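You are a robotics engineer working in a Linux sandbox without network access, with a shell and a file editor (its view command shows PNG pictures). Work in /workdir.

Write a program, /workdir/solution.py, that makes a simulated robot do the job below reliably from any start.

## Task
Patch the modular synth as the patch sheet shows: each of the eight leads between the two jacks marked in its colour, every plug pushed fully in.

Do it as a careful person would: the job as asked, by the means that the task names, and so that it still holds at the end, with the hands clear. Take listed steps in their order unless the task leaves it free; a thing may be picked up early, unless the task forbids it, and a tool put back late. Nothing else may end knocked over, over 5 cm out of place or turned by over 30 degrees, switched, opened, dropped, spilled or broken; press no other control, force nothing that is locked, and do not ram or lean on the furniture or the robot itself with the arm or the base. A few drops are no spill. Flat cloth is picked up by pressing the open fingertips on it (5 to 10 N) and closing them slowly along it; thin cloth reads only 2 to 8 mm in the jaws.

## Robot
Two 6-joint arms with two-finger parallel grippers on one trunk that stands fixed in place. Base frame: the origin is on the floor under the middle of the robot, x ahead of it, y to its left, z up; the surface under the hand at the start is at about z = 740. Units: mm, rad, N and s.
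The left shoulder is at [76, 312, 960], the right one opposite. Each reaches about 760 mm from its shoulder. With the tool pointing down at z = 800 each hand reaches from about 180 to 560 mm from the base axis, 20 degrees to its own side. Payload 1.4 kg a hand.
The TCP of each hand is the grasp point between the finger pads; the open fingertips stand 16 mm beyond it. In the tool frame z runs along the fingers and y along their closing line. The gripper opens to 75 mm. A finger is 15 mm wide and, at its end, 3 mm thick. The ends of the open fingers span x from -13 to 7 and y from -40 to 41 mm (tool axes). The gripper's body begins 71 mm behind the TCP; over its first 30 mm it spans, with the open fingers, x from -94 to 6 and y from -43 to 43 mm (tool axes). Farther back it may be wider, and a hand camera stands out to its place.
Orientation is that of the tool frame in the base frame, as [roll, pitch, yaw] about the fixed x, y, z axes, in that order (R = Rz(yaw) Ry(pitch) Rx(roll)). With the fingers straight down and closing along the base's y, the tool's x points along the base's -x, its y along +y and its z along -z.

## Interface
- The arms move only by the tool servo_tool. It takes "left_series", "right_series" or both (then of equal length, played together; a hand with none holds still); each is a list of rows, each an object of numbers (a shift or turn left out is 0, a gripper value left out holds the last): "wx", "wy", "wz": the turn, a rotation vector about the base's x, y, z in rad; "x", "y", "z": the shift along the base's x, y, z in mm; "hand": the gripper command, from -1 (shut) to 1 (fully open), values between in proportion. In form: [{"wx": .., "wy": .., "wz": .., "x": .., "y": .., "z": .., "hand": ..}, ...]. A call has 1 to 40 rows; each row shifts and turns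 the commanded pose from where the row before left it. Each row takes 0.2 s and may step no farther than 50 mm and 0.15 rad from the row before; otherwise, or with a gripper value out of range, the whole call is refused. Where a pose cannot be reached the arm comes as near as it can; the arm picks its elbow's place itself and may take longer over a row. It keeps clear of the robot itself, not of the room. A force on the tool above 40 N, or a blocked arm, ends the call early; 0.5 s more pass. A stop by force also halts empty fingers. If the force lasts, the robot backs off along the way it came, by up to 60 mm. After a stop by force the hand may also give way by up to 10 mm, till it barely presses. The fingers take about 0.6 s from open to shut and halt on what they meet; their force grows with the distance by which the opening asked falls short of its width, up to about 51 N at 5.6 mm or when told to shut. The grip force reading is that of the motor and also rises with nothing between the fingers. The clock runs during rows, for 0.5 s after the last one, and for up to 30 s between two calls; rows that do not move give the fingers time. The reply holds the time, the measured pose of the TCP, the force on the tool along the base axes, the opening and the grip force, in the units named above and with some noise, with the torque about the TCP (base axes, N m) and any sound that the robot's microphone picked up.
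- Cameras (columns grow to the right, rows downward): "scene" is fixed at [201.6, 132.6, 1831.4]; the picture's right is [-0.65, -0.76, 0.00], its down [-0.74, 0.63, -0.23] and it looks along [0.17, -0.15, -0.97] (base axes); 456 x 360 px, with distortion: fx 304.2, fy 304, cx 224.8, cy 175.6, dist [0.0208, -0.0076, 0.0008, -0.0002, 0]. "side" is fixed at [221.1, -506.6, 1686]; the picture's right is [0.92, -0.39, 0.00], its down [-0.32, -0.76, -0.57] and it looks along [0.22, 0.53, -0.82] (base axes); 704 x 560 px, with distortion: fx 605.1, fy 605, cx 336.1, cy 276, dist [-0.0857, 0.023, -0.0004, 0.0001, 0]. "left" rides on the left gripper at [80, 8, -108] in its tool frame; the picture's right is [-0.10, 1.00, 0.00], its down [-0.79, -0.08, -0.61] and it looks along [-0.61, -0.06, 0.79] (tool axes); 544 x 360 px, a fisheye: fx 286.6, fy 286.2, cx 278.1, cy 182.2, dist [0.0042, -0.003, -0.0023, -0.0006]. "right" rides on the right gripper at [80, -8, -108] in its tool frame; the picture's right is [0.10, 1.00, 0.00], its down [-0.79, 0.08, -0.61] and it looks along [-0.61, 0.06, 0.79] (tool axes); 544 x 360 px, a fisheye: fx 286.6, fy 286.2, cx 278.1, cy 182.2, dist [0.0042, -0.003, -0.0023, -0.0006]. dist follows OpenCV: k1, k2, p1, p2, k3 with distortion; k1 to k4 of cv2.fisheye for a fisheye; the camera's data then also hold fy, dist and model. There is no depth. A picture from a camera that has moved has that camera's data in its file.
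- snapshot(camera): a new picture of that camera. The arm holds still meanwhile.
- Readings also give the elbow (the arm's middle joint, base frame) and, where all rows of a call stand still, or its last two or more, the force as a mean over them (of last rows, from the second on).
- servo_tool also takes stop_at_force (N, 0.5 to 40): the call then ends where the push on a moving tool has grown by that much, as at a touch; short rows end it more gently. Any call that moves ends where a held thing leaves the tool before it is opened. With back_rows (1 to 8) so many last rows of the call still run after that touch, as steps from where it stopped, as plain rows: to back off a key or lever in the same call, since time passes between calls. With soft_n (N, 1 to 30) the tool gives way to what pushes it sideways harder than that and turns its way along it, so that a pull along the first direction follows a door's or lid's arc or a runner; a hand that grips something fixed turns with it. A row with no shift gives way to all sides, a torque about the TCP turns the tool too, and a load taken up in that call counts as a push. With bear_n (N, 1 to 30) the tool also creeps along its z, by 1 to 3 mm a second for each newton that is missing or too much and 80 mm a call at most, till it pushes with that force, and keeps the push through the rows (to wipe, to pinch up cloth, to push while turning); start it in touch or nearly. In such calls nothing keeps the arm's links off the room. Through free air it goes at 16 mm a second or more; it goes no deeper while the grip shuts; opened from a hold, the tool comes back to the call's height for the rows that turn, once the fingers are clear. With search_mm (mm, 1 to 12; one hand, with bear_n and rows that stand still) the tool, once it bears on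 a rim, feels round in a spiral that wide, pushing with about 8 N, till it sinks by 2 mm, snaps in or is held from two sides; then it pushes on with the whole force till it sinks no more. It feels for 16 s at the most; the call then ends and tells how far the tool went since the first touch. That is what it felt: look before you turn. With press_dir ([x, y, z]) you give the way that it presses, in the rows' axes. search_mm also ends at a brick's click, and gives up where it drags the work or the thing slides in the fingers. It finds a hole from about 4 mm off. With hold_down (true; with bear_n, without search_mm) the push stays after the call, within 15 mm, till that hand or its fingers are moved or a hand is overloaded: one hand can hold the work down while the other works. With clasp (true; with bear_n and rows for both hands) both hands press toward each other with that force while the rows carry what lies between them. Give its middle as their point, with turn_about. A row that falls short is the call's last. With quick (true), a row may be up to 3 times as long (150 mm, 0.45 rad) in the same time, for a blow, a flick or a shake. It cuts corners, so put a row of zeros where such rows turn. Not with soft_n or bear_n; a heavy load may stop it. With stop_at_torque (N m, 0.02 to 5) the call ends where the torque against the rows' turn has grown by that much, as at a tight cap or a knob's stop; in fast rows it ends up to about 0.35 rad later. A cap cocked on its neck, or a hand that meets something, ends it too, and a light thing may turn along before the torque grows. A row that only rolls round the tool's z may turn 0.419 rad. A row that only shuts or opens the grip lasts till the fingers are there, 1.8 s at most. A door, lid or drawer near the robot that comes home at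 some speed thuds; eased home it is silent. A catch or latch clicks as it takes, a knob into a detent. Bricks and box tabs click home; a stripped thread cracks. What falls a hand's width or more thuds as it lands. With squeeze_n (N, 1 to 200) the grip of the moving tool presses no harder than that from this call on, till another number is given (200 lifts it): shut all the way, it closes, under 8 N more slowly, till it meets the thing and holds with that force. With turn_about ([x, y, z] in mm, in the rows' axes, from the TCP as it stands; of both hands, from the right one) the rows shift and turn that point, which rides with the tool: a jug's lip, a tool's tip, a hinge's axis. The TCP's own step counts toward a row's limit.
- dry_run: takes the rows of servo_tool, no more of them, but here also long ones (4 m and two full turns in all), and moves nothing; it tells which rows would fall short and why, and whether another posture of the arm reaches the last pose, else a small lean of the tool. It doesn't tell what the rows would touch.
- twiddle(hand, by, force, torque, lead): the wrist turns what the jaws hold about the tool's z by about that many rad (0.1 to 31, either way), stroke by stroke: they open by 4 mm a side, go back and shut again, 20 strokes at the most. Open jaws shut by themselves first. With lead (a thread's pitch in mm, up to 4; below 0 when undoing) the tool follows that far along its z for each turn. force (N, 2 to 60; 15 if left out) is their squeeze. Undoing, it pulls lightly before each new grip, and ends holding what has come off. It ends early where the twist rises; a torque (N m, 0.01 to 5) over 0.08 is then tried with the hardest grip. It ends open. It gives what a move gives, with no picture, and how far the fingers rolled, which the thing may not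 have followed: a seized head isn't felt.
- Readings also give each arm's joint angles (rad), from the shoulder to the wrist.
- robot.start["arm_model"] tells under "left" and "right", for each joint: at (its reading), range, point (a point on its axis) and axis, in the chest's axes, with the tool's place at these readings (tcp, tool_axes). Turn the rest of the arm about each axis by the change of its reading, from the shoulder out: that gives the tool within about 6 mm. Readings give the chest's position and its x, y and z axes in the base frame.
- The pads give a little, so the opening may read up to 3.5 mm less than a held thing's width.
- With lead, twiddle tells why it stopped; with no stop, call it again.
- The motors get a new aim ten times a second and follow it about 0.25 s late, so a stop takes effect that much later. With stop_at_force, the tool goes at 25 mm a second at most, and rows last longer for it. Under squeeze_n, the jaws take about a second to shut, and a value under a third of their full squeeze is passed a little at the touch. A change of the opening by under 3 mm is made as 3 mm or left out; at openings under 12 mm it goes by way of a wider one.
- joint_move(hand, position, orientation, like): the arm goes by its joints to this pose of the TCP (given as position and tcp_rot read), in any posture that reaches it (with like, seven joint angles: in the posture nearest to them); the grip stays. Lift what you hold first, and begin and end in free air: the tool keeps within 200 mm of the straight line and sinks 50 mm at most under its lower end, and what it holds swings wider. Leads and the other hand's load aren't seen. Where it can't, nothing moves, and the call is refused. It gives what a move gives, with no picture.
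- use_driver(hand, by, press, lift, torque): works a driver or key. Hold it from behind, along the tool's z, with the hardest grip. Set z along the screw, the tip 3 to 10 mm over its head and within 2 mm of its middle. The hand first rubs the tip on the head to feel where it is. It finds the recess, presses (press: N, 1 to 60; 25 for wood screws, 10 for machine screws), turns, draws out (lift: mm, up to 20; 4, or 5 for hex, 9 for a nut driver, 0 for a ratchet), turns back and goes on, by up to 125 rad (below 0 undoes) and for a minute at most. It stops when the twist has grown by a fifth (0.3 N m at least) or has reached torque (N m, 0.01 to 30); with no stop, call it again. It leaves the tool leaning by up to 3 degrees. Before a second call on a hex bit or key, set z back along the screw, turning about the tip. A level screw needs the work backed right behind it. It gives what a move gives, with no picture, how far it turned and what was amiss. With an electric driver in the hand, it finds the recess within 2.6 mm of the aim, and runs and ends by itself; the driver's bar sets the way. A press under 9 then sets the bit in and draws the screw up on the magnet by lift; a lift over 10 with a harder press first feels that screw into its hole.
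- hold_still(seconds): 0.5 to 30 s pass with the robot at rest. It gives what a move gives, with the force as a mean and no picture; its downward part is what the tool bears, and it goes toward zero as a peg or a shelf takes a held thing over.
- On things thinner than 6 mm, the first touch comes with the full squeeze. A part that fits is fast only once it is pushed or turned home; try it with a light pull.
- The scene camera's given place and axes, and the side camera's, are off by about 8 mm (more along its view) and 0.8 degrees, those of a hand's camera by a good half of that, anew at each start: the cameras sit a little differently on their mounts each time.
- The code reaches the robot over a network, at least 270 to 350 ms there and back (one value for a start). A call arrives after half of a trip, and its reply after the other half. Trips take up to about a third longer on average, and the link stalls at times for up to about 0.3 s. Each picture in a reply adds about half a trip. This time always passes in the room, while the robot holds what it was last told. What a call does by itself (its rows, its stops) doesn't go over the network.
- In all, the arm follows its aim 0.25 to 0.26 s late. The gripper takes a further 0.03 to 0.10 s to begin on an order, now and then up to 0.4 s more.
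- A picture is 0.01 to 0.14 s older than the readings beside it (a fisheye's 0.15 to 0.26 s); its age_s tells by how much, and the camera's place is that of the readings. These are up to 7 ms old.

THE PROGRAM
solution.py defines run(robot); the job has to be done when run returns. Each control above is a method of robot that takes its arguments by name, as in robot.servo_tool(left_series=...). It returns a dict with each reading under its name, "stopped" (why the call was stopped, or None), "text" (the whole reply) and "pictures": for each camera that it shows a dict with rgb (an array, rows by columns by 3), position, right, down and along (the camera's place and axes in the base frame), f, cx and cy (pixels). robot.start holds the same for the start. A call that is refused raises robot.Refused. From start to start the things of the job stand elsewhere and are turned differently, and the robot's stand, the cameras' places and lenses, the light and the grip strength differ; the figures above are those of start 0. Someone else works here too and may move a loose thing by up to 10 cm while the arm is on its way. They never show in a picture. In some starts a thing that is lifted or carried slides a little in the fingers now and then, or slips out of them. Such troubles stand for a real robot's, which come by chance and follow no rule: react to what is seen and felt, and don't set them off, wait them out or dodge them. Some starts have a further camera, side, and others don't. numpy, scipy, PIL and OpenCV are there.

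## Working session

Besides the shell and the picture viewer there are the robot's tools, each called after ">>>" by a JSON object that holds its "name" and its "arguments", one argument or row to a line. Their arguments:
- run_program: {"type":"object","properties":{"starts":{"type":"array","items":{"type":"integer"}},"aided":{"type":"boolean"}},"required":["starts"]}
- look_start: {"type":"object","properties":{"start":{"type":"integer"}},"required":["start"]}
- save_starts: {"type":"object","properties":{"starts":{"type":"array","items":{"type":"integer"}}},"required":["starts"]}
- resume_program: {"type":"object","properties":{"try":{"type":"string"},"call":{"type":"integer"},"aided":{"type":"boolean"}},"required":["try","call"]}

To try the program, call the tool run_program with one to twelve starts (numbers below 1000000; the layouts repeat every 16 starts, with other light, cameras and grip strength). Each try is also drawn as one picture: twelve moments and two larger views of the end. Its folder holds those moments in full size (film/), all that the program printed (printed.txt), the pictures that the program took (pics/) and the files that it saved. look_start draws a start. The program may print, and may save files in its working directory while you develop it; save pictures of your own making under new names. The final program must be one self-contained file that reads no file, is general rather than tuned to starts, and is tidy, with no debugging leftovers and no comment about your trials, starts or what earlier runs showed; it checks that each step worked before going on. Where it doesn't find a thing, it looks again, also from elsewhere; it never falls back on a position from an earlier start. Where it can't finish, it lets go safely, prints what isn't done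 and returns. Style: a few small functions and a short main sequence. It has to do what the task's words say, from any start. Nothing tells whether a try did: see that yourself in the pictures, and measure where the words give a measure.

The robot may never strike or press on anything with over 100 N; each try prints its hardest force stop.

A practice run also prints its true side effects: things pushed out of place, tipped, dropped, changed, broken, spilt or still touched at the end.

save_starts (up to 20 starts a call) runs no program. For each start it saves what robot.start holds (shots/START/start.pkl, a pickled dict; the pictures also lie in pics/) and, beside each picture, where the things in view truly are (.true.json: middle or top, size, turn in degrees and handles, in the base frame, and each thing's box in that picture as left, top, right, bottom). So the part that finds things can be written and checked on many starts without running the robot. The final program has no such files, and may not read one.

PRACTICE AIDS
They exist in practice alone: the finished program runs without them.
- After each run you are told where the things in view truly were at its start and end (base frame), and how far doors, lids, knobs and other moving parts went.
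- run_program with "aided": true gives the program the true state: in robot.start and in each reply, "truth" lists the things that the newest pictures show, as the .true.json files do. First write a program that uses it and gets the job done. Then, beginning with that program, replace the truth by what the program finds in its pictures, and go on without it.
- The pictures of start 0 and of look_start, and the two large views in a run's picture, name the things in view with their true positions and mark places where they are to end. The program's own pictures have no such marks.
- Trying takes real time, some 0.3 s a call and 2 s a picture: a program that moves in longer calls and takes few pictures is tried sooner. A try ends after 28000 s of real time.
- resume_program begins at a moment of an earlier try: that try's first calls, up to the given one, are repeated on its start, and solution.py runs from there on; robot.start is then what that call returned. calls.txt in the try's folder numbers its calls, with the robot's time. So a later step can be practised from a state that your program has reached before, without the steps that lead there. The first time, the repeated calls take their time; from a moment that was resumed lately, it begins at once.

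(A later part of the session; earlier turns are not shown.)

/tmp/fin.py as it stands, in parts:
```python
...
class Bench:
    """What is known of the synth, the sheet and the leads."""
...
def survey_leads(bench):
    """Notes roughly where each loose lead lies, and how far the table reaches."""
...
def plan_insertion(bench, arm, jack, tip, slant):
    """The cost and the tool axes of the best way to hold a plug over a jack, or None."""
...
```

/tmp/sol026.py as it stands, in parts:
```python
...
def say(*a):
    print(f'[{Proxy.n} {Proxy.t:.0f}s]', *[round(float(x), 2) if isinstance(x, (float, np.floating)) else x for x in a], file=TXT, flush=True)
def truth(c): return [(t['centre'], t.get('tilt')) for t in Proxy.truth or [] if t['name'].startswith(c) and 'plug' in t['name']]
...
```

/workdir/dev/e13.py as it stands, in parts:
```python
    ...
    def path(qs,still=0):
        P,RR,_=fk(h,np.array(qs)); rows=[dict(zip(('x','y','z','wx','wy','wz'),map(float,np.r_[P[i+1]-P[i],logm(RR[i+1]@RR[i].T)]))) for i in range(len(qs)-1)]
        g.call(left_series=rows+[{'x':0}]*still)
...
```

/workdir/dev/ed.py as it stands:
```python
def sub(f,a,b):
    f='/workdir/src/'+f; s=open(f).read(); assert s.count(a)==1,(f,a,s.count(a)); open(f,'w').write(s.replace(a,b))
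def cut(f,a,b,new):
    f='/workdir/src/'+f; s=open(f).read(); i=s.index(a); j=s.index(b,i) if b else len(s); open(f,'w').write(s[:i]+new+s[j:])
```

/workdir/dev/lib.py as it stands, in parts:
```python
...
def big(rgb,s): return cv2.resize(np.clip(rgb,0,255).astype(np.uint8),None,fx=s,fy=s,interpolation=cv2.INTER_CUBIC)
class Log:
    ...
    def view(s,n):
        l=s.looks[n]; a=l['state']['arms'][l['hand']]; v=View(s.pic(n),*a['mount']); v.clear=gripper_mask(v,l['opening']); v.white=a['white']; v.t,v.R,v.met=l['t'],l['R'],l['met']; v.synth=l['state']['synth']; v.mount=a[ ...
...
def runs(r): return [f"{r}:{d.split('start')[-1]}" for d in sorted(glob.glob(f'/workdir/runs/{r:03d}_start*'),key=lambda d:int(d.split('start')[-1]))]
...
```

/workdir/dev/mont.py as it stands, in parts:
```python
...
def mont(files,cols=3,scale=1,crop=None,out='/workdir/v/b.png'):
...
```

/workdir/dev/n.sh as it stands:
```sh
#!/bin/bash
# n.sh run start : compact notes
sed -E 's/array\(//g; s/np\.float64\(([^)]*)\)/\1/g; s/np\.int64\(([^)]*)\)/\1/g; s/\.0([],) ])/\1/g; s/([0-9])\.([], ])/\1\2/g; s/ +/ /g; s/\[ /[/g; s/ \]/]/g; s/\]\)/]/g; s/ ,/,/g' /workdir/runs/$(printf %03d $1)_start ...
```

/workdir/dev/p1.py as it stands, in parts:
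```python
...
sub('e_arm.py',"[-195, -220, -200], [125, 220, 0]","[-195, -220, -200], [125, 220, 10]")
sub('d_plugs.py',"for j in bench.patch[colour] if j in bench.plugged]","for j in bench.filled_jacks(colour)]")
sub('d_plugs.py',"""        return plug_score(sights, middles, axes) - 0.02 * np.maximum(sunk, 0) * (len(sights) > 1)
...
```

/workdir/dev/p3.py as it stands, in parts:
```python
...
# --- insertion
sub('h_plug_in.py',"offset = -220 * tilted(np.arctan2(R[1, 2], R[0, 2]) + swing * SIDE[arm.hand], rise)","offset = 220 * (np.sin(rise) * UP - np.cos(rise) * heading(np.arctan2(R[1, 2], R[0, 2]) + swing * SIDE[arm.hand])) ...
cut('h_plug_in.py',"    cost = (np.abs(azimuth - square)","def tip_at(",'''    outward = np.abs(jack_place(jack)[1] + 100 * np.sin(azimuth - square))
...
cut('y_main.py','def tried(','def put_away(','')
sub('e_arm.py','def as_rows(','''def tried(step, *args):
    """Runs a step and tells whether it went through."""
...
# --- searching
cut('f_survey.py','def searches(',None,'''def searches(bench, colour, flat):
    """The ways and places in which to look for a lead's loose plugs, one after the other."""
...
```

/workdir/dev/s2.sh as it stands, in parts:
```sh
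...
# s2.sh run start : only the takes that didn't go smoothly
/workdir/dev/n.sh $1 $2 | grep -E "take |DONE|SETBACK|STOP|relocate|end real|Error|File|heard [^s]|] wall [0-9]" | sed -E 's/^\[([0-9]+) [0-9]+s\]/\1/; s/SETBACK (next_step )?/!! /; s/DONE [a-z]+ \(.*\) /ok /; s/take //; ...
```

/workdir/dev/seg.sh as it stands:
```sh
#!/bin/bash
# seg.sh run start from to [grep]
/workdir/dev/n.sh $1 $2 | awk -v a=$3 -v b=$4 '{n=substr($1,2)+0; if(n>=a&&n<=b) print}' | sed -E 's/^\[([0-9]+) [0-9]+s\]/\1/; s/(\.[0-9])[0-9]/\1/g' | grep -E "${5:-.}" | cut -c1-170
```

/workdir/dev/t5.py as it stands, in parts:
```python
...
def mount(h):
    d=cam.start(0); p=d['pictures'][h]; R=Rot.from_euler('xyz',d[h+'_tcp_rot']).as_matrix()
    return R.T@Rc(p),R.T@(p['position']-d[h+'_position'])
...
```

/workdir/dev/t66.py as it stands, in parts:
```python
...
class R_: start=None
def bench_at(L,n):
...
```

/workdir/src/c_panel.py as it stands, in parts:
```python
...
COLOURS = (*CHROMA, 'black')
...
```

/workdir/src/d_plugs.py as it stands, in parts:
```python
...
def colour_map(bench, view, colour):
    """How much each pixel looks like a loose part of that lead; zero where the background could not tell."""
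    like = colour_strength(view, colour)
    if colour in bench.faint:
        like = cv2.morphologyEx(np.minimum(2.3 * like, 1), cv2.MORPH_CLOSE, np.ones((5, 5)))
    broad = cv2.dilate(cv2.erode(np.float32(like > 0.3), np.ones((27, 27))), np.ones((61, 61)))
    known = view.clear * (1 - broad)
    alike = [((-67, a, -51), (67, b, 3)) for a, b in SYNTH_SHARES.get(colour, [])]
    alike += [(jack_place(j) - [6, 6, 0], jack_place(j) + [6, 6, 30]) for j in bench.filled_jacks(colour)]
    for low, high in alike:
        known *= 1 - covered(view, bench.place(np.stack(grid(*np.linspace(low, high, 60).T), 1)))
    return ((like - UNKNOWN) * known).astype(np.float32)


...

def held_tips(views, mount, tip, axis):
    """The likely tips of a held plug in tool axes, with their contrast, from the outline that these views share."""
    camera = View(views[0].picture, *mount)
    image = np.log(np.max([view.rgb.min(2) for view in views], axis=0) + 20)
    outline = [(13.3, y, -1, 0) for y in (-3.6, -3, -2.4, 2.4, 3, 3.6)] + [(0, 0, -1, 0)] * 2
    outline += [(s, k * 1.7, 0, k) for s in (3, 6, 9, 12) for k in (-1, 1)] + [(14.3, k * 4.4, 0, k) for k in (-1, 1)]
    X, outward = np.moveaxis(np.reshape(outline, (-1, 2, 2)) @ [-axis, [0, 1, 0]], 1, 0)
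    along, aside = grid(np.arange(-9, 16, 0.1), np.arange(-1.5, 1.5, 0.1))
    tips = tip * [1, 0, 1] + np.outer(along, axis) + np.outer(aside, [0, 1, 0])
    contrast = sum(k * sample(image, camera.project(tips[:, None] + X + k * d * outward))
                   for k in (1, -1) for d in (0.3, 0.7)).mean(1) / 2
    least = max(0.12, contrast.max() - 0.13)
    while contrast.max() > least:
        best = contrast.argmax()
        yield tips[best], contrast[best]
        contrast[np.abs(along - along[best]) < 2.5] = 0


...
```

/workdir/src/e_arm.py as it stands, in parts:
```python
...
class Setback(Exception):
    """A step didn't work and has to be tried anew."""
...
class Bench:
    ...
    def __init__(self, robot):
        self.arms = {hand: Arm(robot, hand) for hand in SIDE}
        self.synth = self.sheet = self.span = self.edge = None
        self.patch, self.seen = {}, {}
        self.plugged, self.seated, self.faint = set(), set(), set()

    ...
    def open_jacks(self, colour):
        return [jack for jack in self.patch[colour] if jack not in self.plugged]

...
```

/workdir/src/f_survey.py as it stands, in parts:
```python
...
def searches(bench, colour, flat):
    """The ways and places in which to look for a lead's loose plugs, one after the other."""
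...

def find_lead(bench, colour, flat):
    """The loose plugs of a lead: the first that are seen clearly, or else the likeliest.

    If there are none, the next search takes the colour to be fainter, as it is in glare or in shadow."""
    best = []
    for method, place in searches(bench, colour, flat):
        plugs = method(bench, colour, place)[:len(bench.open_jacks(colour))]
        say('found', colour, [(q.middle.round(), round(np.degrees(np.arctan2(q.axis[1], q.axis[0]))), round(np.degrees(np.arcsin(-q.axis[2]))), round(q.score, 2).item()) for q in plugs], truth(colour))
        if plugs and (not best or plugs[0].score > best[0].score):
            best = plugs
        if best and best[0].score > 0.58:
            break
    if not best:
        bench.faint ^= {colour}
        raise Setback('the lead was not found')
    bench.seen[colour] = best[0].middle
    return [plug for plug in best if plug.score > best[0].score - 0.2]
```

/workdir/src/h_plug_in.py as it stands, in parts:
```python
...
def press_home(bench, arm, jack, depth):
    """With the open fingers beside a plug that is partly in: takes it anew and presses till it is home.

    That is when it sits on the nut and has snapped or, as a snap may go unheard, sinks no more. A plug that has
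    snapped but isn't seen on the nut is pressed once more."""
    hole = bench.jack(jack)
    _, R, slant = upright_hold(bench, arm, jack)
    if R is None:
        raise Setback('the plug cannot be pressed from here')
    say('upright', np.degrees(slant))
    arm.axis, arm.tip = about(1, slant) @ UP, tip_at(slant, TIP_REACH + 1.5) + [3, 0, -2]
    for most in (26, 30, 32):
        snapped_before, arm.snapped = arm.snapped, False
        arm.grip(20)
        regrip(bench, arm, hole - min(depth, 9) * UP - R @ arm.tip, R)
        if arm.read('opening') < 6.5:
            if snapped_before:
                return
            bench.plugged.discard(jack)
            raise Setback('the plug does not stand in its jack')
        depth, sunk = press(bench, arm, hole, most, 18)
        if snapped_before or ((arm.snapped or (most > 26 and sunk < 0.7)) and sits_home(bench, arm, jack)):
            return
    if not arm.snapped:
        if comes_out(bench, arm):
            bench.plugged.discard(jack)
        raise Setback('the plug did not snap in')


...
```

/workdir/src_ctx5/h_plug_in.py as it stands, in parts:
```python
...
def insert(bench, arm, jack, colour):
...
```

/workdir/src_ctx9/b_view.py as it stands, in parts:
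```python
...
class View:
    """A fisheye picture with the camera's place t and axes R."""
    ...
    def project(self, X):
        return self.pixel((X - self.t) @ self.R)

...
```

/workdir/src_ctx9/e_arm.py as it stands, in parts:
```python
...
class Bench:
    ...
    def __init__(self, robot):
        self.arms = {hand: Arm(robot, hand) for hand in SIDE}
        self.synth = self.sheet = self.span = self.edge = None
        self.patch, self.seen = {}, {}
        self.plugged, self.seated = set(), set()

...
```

```bash
cd /workdir; dev/seg.sh 29 42 1614 1661 | cut -c1-120; dev/seg.sh 29 42 2111 2156 | cut -c1-120; dev/seg.sh 29 39 190 500 "take|opening|plan|side|SETB|DONE|lay|upright|heard|foot|push" | cut -c1-110 | head -80
```

```text
1614 opening 8.7 tip [16.9 0 29.3] slant 53.9 cost 1.0 way [-0 0 -1] short 2.6 16 twist 0.1
1618 plan (0, 6) left az -35.3 lean 53.9 cost 0.6
1631 held [118, 141, 141] [165, 167, 170, 156] 246.1
1632 plan (0, 6) left az -35.3 lean 53.9 cost 0.6
1645 held [117, 142, 140] [146, 145, 136, 136] 238.1
1646 plan (0, 6) left az -35.3 lean 53.9 cost 0.6
1659 held [118, 138, 139] [165, 163, 137, 112] 240.4
1660 SETBACK next_step ['pink'] the hole was not found
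1661 lay [411.6 155.7 744.5] -110.0 -0 4.7
2111 opening 8.7 tip [15.0 0 26.3] slant 57.1 cost 6.1 way [0 0 -1] short 2.9 34 twist -35.7
2113 plan (1, 10) left az -0.3 lean 55.1 cost 1.7
2126 held [97, 93, 92] [114, 104, 88, 89] 233.1
2126 side 1.6 0.3 1 -5.4 6 0.2 []
2127 plan (1, 10) left az -0.3 lean 55.1 cost 1.7
2140 held [0, 94, 87] [111, 106, 90, 83] 255.1
2140 side 1.6 0.3 1 -6.4 0 0.1 []
2141 plan (1, 10) left az -0.3 lean 55.1 cost 1.7
2154 held [77, 92, 87] [132, 98, 82, 86] 238.3
2154 side 2.8 0.3 1 2.2 0 0.0 []
2155 SETBACK next_step ['black'] the hole was not found
2156 lay [397.0 45.4 744.5] 74.1 -0 8.0
191 opening 8.2 tip [16.8 0 29.1] slant 54.1 cost 1.0 way [0 0 -1] short 3.4 16 twist -0.1
195 plan (1, 4) right az 35.3 lean 54.1 cost 0.6
208 side -0.8 0.5 1 -0.4 3 0.6 []
208 plan (1, 4) right az 35.3 lean 55.1 cost 1.1
215 push True [-0.1 -0.3 -2.0] cmd [0 0 -4.5] felt [0.8 0.8 2] []
217 push True [0.0 -0.3 -4.2] cmd [0 0 -9] felt [2.4 1.2 6.6] []
219 push True [0.2 -0.4 -7.2] cmd [0.7 0.3 -13.5] felt [4.3 2.4 8.6] []
223 upright 20.0
231 push True [0.0 -0.4 -8.4] cmd [0 0 -4.5] felt [-4.1 -2.1 4.8] []
233 push True [-0.0 -0.4 -8.9] cmd [-1.2 -0.6 -9] felt [2 1 11.9] []
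235 push True [0.0 -0.4 -9.9] cmd [-0.6 -0.3 -13.5] felt [0.8 1.5 15] []
237 push True [-0.0 -0.3 -12.7] cmd [-0.3 0.1 -18] felt [1.6 1.4 18.1] []
239 push True [0.0 -0.2 -14.5] cmd [0.0 0.5 -22.5] felt [0.6 1 22.6] []
241 push True [0.1 -0.1 -14.6] cmd [0.2 0.8 -27] felt [-0.6 -0.7 26] []
256 push True [1.7 0.4 -8.3] cmd [0 0 -4.5] felt [3.2 2.8 4.6] []
258 push True [1.7 0.5 -8.4] cmd [0.9 0.8 -9] felt [-4.5 -2.3 5.5] []
260 push True [1.7 0.5 -8.4] cmd [-0.3 0.1 -13.5] felt [3.1 0.6 13.9] []
262 push True [1.8 0.6 -8.4] cmd [0.5 0.3 -18] felt [1.5 1.4 17.7] []
264 push True [1.8 0.5 -8.5] cmd [0.9 0.7 -22.5] felt [-0.6 -1 22.2] []
266 push True [1.7 0.5 -8.6] cmd [0.8 0.4 -27] felt [1.7 0.5 25.7] []
268 push True [1.7 0.5 -8.8] cmd [1.3 0.6 -31.5] felt [-1 -1.1 25.5] []
270 push True [1.7 0.5 -9.1] cmd [1.0 0.2 -36] felt [1.4 2.2 29.5] []
272 push True [1.7 0.5 -9.8] cmd [1.4 0.9 -40.5] felt [2.1 1.8 33] []
285 push True [0.0 -0.6 -8.4] cmd [0 0 -4.5] felt [-3.4 -3.5 1] []
287 push True [0.0 -0.6 -8.4] cmd [-1.0 -1.0 -9] felt [2.7 2.9 9.7] []
289 push True [-0.0 -0.5 -8.4] cmd [-0.2 -0.1 -13.5] felt [-2.5 -2.3 11.2] []
291 push True [-0.0 -0.5 -8.4] cmd [-0.9 -0.8 -18] felt [-0.3 -1.1 16.3] []
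293 push True [-0.0 -0.4 -8.5] cmd [-1.0 -1.2 -22.5] felt [3.4 2 19.4] []
295 push True [-0.1 -0.5 -8.4] cmd [-0.0 -0.6 -27] felt [-1.2 0 22.2] []
297 push True [-0.0 -0.5 -8.7] cmd [-0.3 -0.6 -31.5] felt [0.4 0.6 25.6] []
299 push True [-0.1 -0.6 -8.9] cmd [-0.2 -0.4 -36] felt [1.6 2.5 29.4] []
301 push True [-0.0 -0.4 -9.5] cmd [0.2 0.3 -40.5] felt [2 1.7 33.8] []
306 SETBACK next_step ['yellow'] the plug did not snap in
315 upright 20.0
323 push True [0.0 -0.2 -5.9] cmd [0 0 -4.5] felt [0.6 -2.4 7.6] []
325 push True [0.0 -0.2 -6.0] cmd [0.1 -0.7 -9] felt [-0.2 0.3 13.3] []
327 push True [0.0 -0.1 -6.3] cmd [0.1 -0.6 -13.5] felt [-3.4 1.5 15.9] []
329 push True [0.0 -0.1 -7.5] cmd [-0.9 -0.1 -18] felt [0 0.7 20.4] []
331 push True [-0.0 0.0 -7.7] cmd [-0.9 0.0 -22.5] felt [1.2 -1.4 24.4] []
333 push True [-0.2 0.0 -7.8] cmd [-0.5 -0.3 -27] felt [-1 1.6 26] []
346 push True [-1.7 0.9 -9.9] cmd [0 0 -4.5] felt [0.1 -0.2 3.2] []
348 push True [-1.7 0.8 -9.9] cmd [0.0 -0.0 -9] felt [1.5 -0.7 9] []
350 push True [-1.7 1.0 -9.9] cmd [0.4 -0.2 -13.5] felt [0.7 -1.3 12.6] []
352 push True [-1.7 0.8 -10.0] cmd [0.6 -0.6 -18] felt [-0.7 0.1 17.7] []
354 push True [-1.8 1.1 -10.0] cmd [0.4 -0.6 -22.5] felt [-1.3 0.2 21.3] []
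356 push True [-1.8 0.8 -10.2] cmd [0.0 -0.5 -27] felt [-2.4 0.2 25.3] []
358 push True [-1.9 1.1 -10.3] cmd [-0.6 -0.5 -31.5] felt [1.3 -0.3 26.4] []
360 push True [-1.9 0.9 -10.5] cmd [-0.2 -0.6 -36] felt [-0.5 1.2 28.9] []
362 push True [-1.7 0.9 -11.4] cmd [-0.3 -0.2 -40.5] felt [3.1 -2.5 33.8] []
375 push True [-1.1 0.8 -9.3] cmd [0 0 -4.5] felt [2.5 -2.6 4.2] []
377 push True [-1.2 0.7 -9.3] cmd [0.7 -0.7 -9] felt [0 0.3 8] []
379 push True [-1.2 0.8 -9.3] cmd [0.7 -0.6 -13.5] felt [-2.3 0.6 9.9] []
381 push True [-1.3 0.7 -9.3] cmd [0.0 -0.5 -18] felt [0.2 -0.4 17.4] []
383 push True [-1.2 0.8 -9.4] cmd [0.1 -0.6 -22.5] felt [-0.2 0.2 21.4] []
385 push True [-1.2 0.7 -9.6] cmd [0.0 -0.5 -27] felt [1 -0.5 24.2] []
387 push True [-1.1 0.8 -9.7] cmd [0.3 -0.7 -31.5] felt [2.1 -1.2 27.2] []
389 push True [-1.2 0.6 -10.0] cmd [0.9 -1.0 -36] felt [-0.6 1.6 27.4] []
391 push True [-1.1 0.8 -10.4] cmd [0.8 -0.6 -40.5] felt [1.8 -2.3 32.6] []
395 heard pop
396 SETBACK next_step ['yellow'] the plug did not snap in
407 upright 20.0
413 SETBACK next_step ['yellow'] the plug does not stand in its jack
422 take yellow left (1, 4) [-25 -11]
434 opening 8.5 tip [20.3 0 23.7] slant 59.7 cost 4.2 way [0.8 0.1 -0.5] short -0.9 28 twist -0.1
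438 plan (1, 4) left az -30.8 lean 55.7 cost 1.8
451 side -0.4 0.4 1 3.2 -4.5 0.5 []
451 plan (1, 4) left az -30.8 lean 53.2 cost 0.8
458 push True [0.1 -0.0 -2.7] cmd [0 0 -4.5] felt [0.6 -1.8 2.3] []
460 push True [0.1 -0.0 -3.9] cmd [0.1 -0.5 -9] felt [4.4 -1.9 3.9] []
462 push True [0.1 0.0 -7.0] cmd [1.5 -1.1 -13.5] felt [5.1 -3.4 5.3] []
466 upright 20.0
474 push True [0.1 -0.1 -7.3] cmd [0 0 -4.5] felt [1.4 -1.8 8.1] []
476 push True [0.1 -0.1 -8.0] cmd [0.4 -0.5 -9] felt [2.1 -0.5 10.1] []
477 heard snap
482 foot (1, 4) 196 1.0
484 DONE yellow (1, 4) True
495 take yellow left (0, 2) [-8 1]
```

```bash
cd /workdir; python - <<'E'
import sys; sys.path.insert(0,'/workdir/dev')
from ed import *
sub('h_plug_in.py','most > 26 and sunk < 0.7','most > 26 and sunk < 2')
sub('h_plug_in.py','sinks no more. A plug that has','hardly sinks any more. A plug that has')
E
cat > dev/t97.py <<'E'
from t66 import *
ims=[]
for r in runs(26)+runs(27)+runs(29):
    L=Log(r); out=[]
    for k,n,g in L.recs:
        if k!='grip': continue
        ns=[m for m in L.looks if n-13<=m<=n and L.looks[m]['hand']==g['hand'] and L.looks[m]['caller']=='watch_lowering']
        own=[L.view(m) for m in ns]; c=[x[1] for x in held_tips(own,own[0].mount,g['tip0'],g['axis0'])]
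        out.append((g['colour'],n,max(c,default=0)))
        if g['colour']=='pink' and max(c,default=0)<.2 and len(ims)<12:
            cam=View(own[0].picture,*own[0].mount); u=tuple(map(float,cam.project(g['tip0']-10*g['axis0'])))
            ims+=[big(cv2.getRectSubPix(im,(60,80),u)[::-1,::-1],4) for im in [v.rgb for v in own]+[np.dstack([np.max([v.rgb.min(2) for v in own],0)]*3)]]
    print(r,'pink',[(n,round(float(c),2)) for k,n,c in out if k=='pink'],'low',[(k,n,round(float(c),2)) for k,n,c in out if k!='pink' and c<.17])
mont(ims,4)
E
cd dev; python t97.py
```

```text
26:16 pink [(1306, 0.56), (1381, 0.54), (1444, 0.43)] low []
26:18 pink [(1746, 0.34), (1809, 0.52)] low []
26:19 pink [(1791, 0.59), (1856, 0.32)] low []
26:22 pink [(1253, 0.22), (1354, 0.42), (1397, 0.47), (1448, 0.46)] low []
27:24 pink [(1135, 0.18), (1200, 0.38), (1396, 0.54)] low []
27:25 pink [(1100, 0.53), (1173, 0.2)] low []
27:27 pink [(1204, 0.51), (1268, 0.37)] low []
27:29 pink [(1018, 0.49), (1032, 0.5), (1046, 0.5), (1114, 0.35)] low []
29:28 pink [(1244, 0.19), (1307, 0.16), (1434, 0.59)] low []
29:30 pink [] low []
29:31 pink [(1324, 0.57), (1422, 0.55)] low []
29:34 pink [(1120, 0.38), (1186, 0.48)] low []
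29:35 pink [(1289, 0.58), (1303, 0.59), (1317, 0.6), (1474, 0.48)] low []
29:37 pink [(1259, 0.26), (1331, 0.44)] low []
29:39 pink [(2092, 0.0), (2106, 0.0), (2120, 0.0), (2168, 0.16), (2252, 0.48)] low []
29:42 pink [(1631, 0.0), (1645, 0.0), (1659, 0.0), (1706, 0.0), (1720, 0.0), (1734, 0.13), (1842, 0.38)] low []
```

View /workdir/v/b.png

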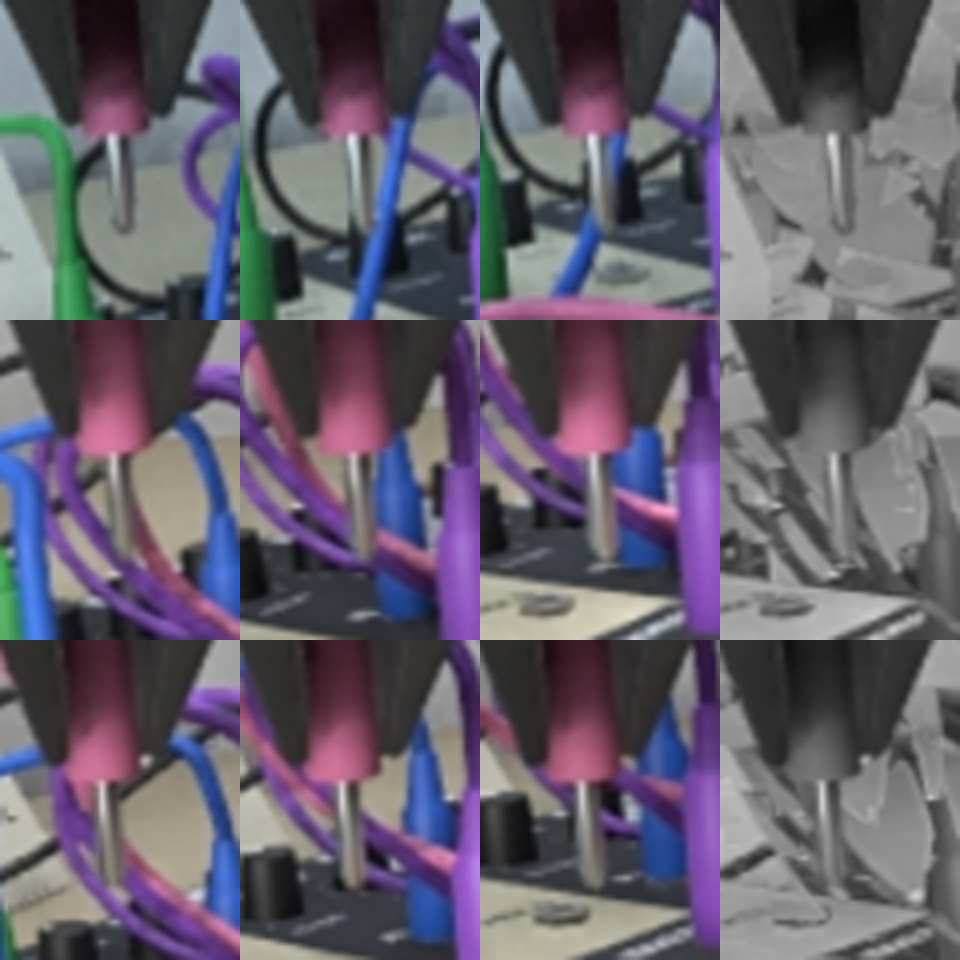

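```bash
cd /workdir; cat > dev/t98.py <<'E'
from t66 import *
import lib,copy
from multiprocessing import Pool
fs={'old':lambda r:r.min(2),'A':lambda r:r.min(2)**2/(r.max(2)+1),'B':lambda r:r.min(2)**3/(r.max(2)+1)**2,
    'C':lambda r:np.minimum(r.min(2),np.maximum(2.2*r[...,1]-1.2*r[...,0],0.3*r[...,1]))}
def work(r):
    L=Log(r); out=[]
    for k,n,g in L.recs:
        if k!='grip': continue
        ns=[m for m in L.looks if n-13<=m<=n and L.looks[m]['hand']==g['hand'] and L.looks[m]['caller']=='watch_lowering']
        own=[L.view(m) for m in ns]; row=[]
        for f in fs.values():
            vs=[copy.copy(v) for v in own]
            for v in vs: v.rgb=f(v.rgb)[...,None]
            c=list(held_tips(vs,own[0].mount,g['tip0'],g['axis0']))
            row.append(((c[0][0]-g['tip0'])@g['axis0'],c[0][0][1],c[0][1],len(c)) if c else (np.nan,np.nan,0,0))
        out.append((g['colour'],r,n,np.array(row)))
    return out
if __name__=='__main__':
    O=sum(Pool(2).map(work,runs(26)+runs(27)+runs(29)),[]); pickle.dump(O,open('/tmp/t98.pk','wb'))
    for c in COLOURS:
        Z=np.array([o[3] for o in O if o[0]==c]); d=Z[:,:,0]-Z[:,:1,0]
        print(c,len(Z),'shift',np.nanmedian(d,0)[1:],'n>.6',(np.abs(d-np.nanmedian(d,0))>.6).sum(0)[1:],'contrast p10',np.percentile(Z[:,:,2],10,axis=0),'multi',(Z[:,:,3]>1).sum(0),'none',(Z[:,:,3]==0).sum(0))
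    for c,r,n,z in O:
        if np.nanmax(np.abs(z[:,0]-z[0,0]))>.9 or z[0,3]==0: print(c,r,n,z[:,0],z[:,2])
E
cd dev; OMP_NUM_THREADS=1 timeout 560 python t98.py 2>&1 | grep -v Warn
```

```text
  if np.nanmax(np.abs(z[:,0]-z[0,0]))>.9 or z[0,3]==0: print(c,r,n,z[:,0],z[:,2])
red 33 shift [0.  0.  0.1] n>.6 [0 0 0] contrast p10 [0.44 0.59 0.68 0.65] multi [1 0 0 0] none [0 0 0 0]
orange 42 shift [0. 0. 0.] n>.6 [0 0 0] contrast p10 [0.44 0.52 0.53 0.52] multi [1 0 0 1] none [0 0 0 0]
yellow 35 shift [0.  0.1 0. ] n>.6 [0 0 0] contrast p10 [0.42 0.53 0.59 0.42] multi [1 0 0 1] none [0 0 0 0]
green 34 shift [0. 0. 0.] n>.6 [1 1 0] contrast p10 [0.34 0.43 0.47 0.34] multi [3 2 3 4] none [0 0 0 0]
blue 33 shift [0. 0. 0.] n>.6 [0 0 0] contrast p10 [0.36 0.48 0.51 0.36] multi [1 0 0 1] none [0 0 0 0]
purple 45 shift [ 0.  -0.1 -0.1] n>.6 [0 0 1] contrast p10 [0.41 0.47 0.51 0.51] multi [1 1 1 1] none [0 0 0 0]
pink 47 shift [ 0.   0.  -0.1] n>.6 [1 2 3] contrast p10 [0.   0.17 0.22 0.3 ] multi [8 8 8 2] none [8 1 0 0]
black 40 shift [0. 0. 0.] n>.6 [0 0 0] contrast p10 [0.44 0.41 0.39 0.42] multi [0 1 2 0] none [0 0 0 0]
purple 26:16 919 [7.  6.7 6.8 1.8] [0.27 0.34 0.36 0.36]
pink 26:19 1856 [-1.1  2.6  2.6 -1.2] [0.32 0.39 0.43 0.53]
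green 27:25 606 [-1.5  1.1  1.1 -1.5] [0.29 0.33 0.38 0.29]
pink 27:25 1173 [ 4.   3.6  3.6 -0.7] [0.2  0.25 0.3  0.39]
pink 29:28 1307 [-1.9 -1.9  0.6  0.6] [0.16 0.19 0.22 0.26]
pink 29:39 2092 [ nan  nan -0.3 -0.2] [0.   0.   0.15 0.29]
pink 29:39 2106 [nan 5.3 5.3 0.1] [0.   0.17 0.2  0.3 ]
pink 29:39 2120 [ nan -0.1 -0.1 -0.2] [0.   0.16 0.21 0.34]
pink 29:42 1631 [ nan -1.6 -1.7 -1.7] [0.   0.16 0.22 0.29]
pink 29:42 1645 [ nan -1.7 -1.7 -1.8] [0.   0.16 0.22 0.29]
pink 29:42 1659 [ nan -1.3 -1.7 -1.7] [0.   0.19 0.26 0.33]
pink 29:42 1706 [nan 0.9 0.9 0.8] [0.   0.18 0.24 0.3 ]
pink 29:42 1720 [nan 0.5 0.9 0.6] [0.   0.16 0.22 0.29]
```

```bash
cd /workdir; cat > /tmp/e2.py <<'E'
import sys; sys.path.insert(0,'/workdir/dev')
from ed import *
sub('d_plugs.py','''def held_tips(''','''def paleness(rgb):
    """High for the table and the panel's light parts, and low for any plug, even a pink one."""
    return np.minimum(rgb.min(2), np.maximum(2.2 * rgb[..., 1] - 1.2 * rgb[..., 0], 0.3 * rgb[..., 1]))


def held_tips(''')
sub('d_plugs.py','[view.rgb.min(2) for view in views]','[paleness(view.rgb) for view in views]')
sub('d_plugs.py','if colour in bench.faint:','if colour == bench.faint:')
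sub('e_arm.py','self.plugged, self.seated, self.faint = set(), set(), set()','self.plugged, self.seated = set(), set()')
sub('e_arm.py','self.synth = self.sheet = self.span = self.edge = None','self.synth = self.sheet = self.span = self.edge = self.faint = None')
cut('f_survey.py','def find_lead(',None,'''def sightings(bench, colour, flat):
    """Goes through the searches twice, the second time for a colour that is faint, as in glare or in shadow."""
    for bench.faint in (None, colour):
        for method, place in searches(bench, colour, flat):
            plugs = method(bench, colour, place)[:len(bench.open_jacks(colour))]
            say('found', colour, [(q.middle.round(), round(np.degrees(np.arctan2(q.axis[1], q.axis[0]))), round(np.degrees(np.arcsin(-q.axis[2]))), round(q.score, 2).item()) for q in plugs], truth(colour), bench.faint)
            if plugs:
                yield plugs, bench.faint


def find_lead(bench, colour, flat):
    """The loose plugs of a lead: the first that are seen clearly, or else the likeliest."""
    found = []
    for plugs, faint in sightings(bench, colour, flat):
        found.append((plugs, faint))
        if plugs[0].score > 0.58:
            break
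    if not found:
        raise Setback('the lead was not found')
    plugs, bench.faint = max(found, key=lambda sighting: sighting[0][0].score)
    bench.seen[colour] = plugs[0].middle
    return [plug for plug in plugs if plug.score > plugs[0].score - 0.2]
''')
E
python /tmp/e2.py; cat dev/x0.py dev/mk.sh; cat dev/replay.py | head -50; cat dev/fin.py
```

```text
CALLS = 2600
#!/bin/bash
# mk.sh [experiment.py] : builds solution.py with the development hooks
cd /workdir; cat src/[a-z]_*.py $1 dev/hook.py | grep -v '# FINAL' > solution.py; python -m pyflakes solution.py 2>/dev/null | head; python -c "import ast;ast.parse(open('solution.py').read())"
# open-loop smoke test of a built solution on a logged try
import sys,pickle,cv2,numpy as np,os,time
from mont import rundir
src=open(sys.argv[1]).read(); run=sys.argv[2]; N=int(sys.argv[3])
calls=[]
with open(rundir(run)+'/log.pk','rb') as f:
    while len(calls)<N:
        try: k,n,kw=pickle.load(f)
        except Exception: break
        if k=='start': start=kw['r']
        elif k=='call': calls.append(kw)
        elif k=='look' and kw['caller']=='take': calls.pop()
def un(r):
    r=dict(r)
    if 'pictures' in r: r['pictures']={c:dict(p,rgb=cv2.imdecode(p['rgb'],1)) for c,p in r['pictures'].items()}
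    return r
class Done(BaseException): pass
class R:
    Refused=KeyError; i=0; last=start
    def __init__(s): s.start=un(start)
    def servo_tool(s,**kw):
        if s.i>=len(calls): raise Done
        c=calls[s.i]
        if c['name']=='servo_tool' and set(c['kw'])==set(kw): s.i+=1; s.last=c['r']
        return un(dict(s.last))
    def snapshot(s,camera):
        while s.i<len(calls) and not(calls[s.i]['name']=='snapshot' and calls[s.i]['kw']['camera']==camera): s.i+=1
        if s.i>=len(calls): raise Done
        s.i+=1; return un(calls[s.i-1]['r'])
os.makedirs('/tmp/rp',exist_ok=True); os.chdir('/tmp/rp'); g={}; exec(compile(src,'solution.py','exec'),g); t=time.time()
try: g['run'](R())
except Done: print('replayed',len(calls),time.time()-t)
# builds the final, tidy solution.py
import glob,re,ast,sys
src=''.join(open(f).read() for f in sorted(glob.glob('/workdir/src/[a-z]_*.py')))
out=[]
for l in src.splitlines():
    if re.match(r'\s+(say|rec)\(',l) or l.endswith('# DEV'): continue
    out.append(l.replace('  # FINAL',''))
s='\n'.join(out)+'\n'
s=re.sub(r'\n+(# -{20,} .*)\n+(?=[A-Z])',r'\n\n\n\1\n\n',s)
s=re.sub(r'\n+(# -{20,} .*)\n+(?=def |class )',r'\n\n\n\1\n\n',s)
s=re.sub(r'\n{4,}','\n\n\n',s)
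ast.parse(s); open(sys.argv[1] if len(sys.argv)>1 else '/workdir/solution.py','w').write(s)
for i,l in enumerate(s.splitlines(),1):
    if len(l)>120: print('long',i,len(l),l.strip()[:60])
print(len(s.splitlines()),'lines')
```

```bash
cd /workdir; sed -i 's/2600/3400/' dev/x0.py; python dev/fin.py /tmp/tidy.py; python -m pyflakes /tmp/tidy.py; (cd dev; timeout 300 python replay.py /tmp/tidy.py 27:29 110 | tail -5); cat > dev/t99.py <<'E'
from t66 import *
import lib
L=Log('29:39'); b=bench_at(L,690); a=b.arms['left']
for sl,tip in ((54.3,[17.2,0,29.2]),(60,[20.8,0,26.7]),(65,[22.3,0,21.7]),(63.8,[13.6,0,24.7]),(69,[13,0,25]),(45,[17,0,29])):
    for j in ((0,0),(1,6)):
        p=plan_insertion(b,a,j,np.array(tip,float),np.radians(sl))
        print(sl,j,p and (round(p[0],1),round(np.degrees(np.arccos(-p[1][2,2])),1),round(p[1][2]@(a.mount[0]-tip),1)))
for r in ['29:30','29:42','29:34']:
    L=Log(r); ns=[n for n in L.looks if n<60 and L.looks[n]['caller']=='look_at'][:8]; b=Bench(R_); b.synth=L.looks[ns[0]]['state']['synth']; b.sheet=L.looks[ns[0]]['state']['sheet']; b.patch=L.looks[ns[0]]['state']['patch']
    for f in (None,'pink'):
        it=iter(ns); lib.look_at=lambda *a:L.view(next(it)); b.faint=f; survey_leads(b); print(r,f,{c:p[:2].round().tolist() for c,p in b.seen.items()},b.edge.tolist(),b.span)
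E
cd dev; python t99.py 2>&1 | sed -E 's/np\.float64\(([^)]*)\)/\1/g; s/([0-9]\.[0-9])[0-9]+/\1/g'
```

```text
1729 lines
Setback: the plug is no longer there.
Setback: the plug is no longer there.
replayed 110 14.691775798797607
54.3 (0, 0) (0.7, 52.3, 34.2)
54.3 (1, 6) (0.9, 52.3, 34.2)
60 (0, 0) (2.0, 54.0, 31.3)
60 (1, 6) (2.2, 54.0, 31.3)
65 (0, 0) (5.1, 55.0, 27.1)
65 (1, 6) (5.4, 55.0, 27.1)
63.8 (0, 0) (6.9, 53.8, 24.8)
63.8 (1, 6) (7.2, 53.8, 24.8)
69 (0, 0) None
69 (1, 6) None
45 (0, 0) (0.5, 45.0, 52.3)
45 (1, 6) (0.7, 45.0, 52.3)
29:30 None {'red': [574.0, 207.0], 'orange': [672.0, -338.0], 'yellow': [385.0, -220.0], 'green': [500.0, 210.0], 'blue': [671.0, 211.0], 'purple': [506.0, -323.0], 'black': [596.0, -361.0]} [[-356.4, -166.4, 53.5, 243.5], [345.0, 340.0, 340.0, 345.0]] (-361.0, 210.8)
29:30 pink {'red': [574.0, 207.0], 'orange': [672.0, -338.0], 'yellow': [385.0, -219.0], 'green': [500.0, 210.0], 'blue': [671.0, 211.0], 'purple': [506.0, -323.0], 'black': [596.0, -361.0], 'pink': [383.0, 198.0]} [[-356.4, -166.4, 53.5, 243.5], [345.0, 340.0, 340.0, 345.0]] (-361.0, 210.8)
29:42 None {'red': [586.0, 218.0], 'orange': [684.0, -133.0], 'yellow': [408.0, -122.0], 'green': [501.0, 278.0], 'blue': [698.0, 201.0], 'purple': [508.0, -249.0], 'pink': [400.0, 155.0], 'black': [665.0, -233.0]} [[-316.2, -126.2, 93.7, 283.7], [345.0, 345.0, 345.0, 350.0]] (-249.3, 278.2)
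29:42 pink {'red': [586.0, 218.0], 'orange': [684.0, -133.0], 'yellow': [408.0, -122.0], 'green': [501.0, 278.0], 'blue': [698.0, 201.0], 'purple': [508.0, -249.0], 'pink': [400.0, 154.0], 'black': [665.0, -233.0]} [[-316.2, -126.2, 93.7, 283.7], [345.0, 345.0, 345.0, 350.0]] (-249.3, 278.2)
29:34 None {'red': [531.0, 278.0], 'orange': [608.0, -288.0], 'yellow': [365.0, -200.0], 'green': [360.0, 137.0], 'blue': [636.0, 273.0], 'purple': [435.0, -227.0], 'pink': [407.0, 296.0], 'black': [517.0, -280.0]} [[-305.7, -115.7, 104.2, 294.2], [300.0, 300.0, 300.0, 305.0]] (-288.1, 296.3)
29:34 pink {'red': [531.0, 278.0], 'orange': [608.0, -288.0], 'yellow': [365.0, -200.0], 'green': [360.0, 137.0], 'blue': [636.0, 273.0], 'purple': [435.0, -227.0], 'pink': [407.0, 295.0], 'black': [517.0, -280.0]} [[-305.7, -115.7, 104.2, 294.2], [300.0, 300.0, 300.0, 305.0]] (-288.1, 296.3)
python3.13: No module named pyflakes
```

```bash
cd /workdir; rm -rf src_ctx10; cp -r src src_ctx10; dev/mk.sh dev/x0.py
```

```text
(no output)
```

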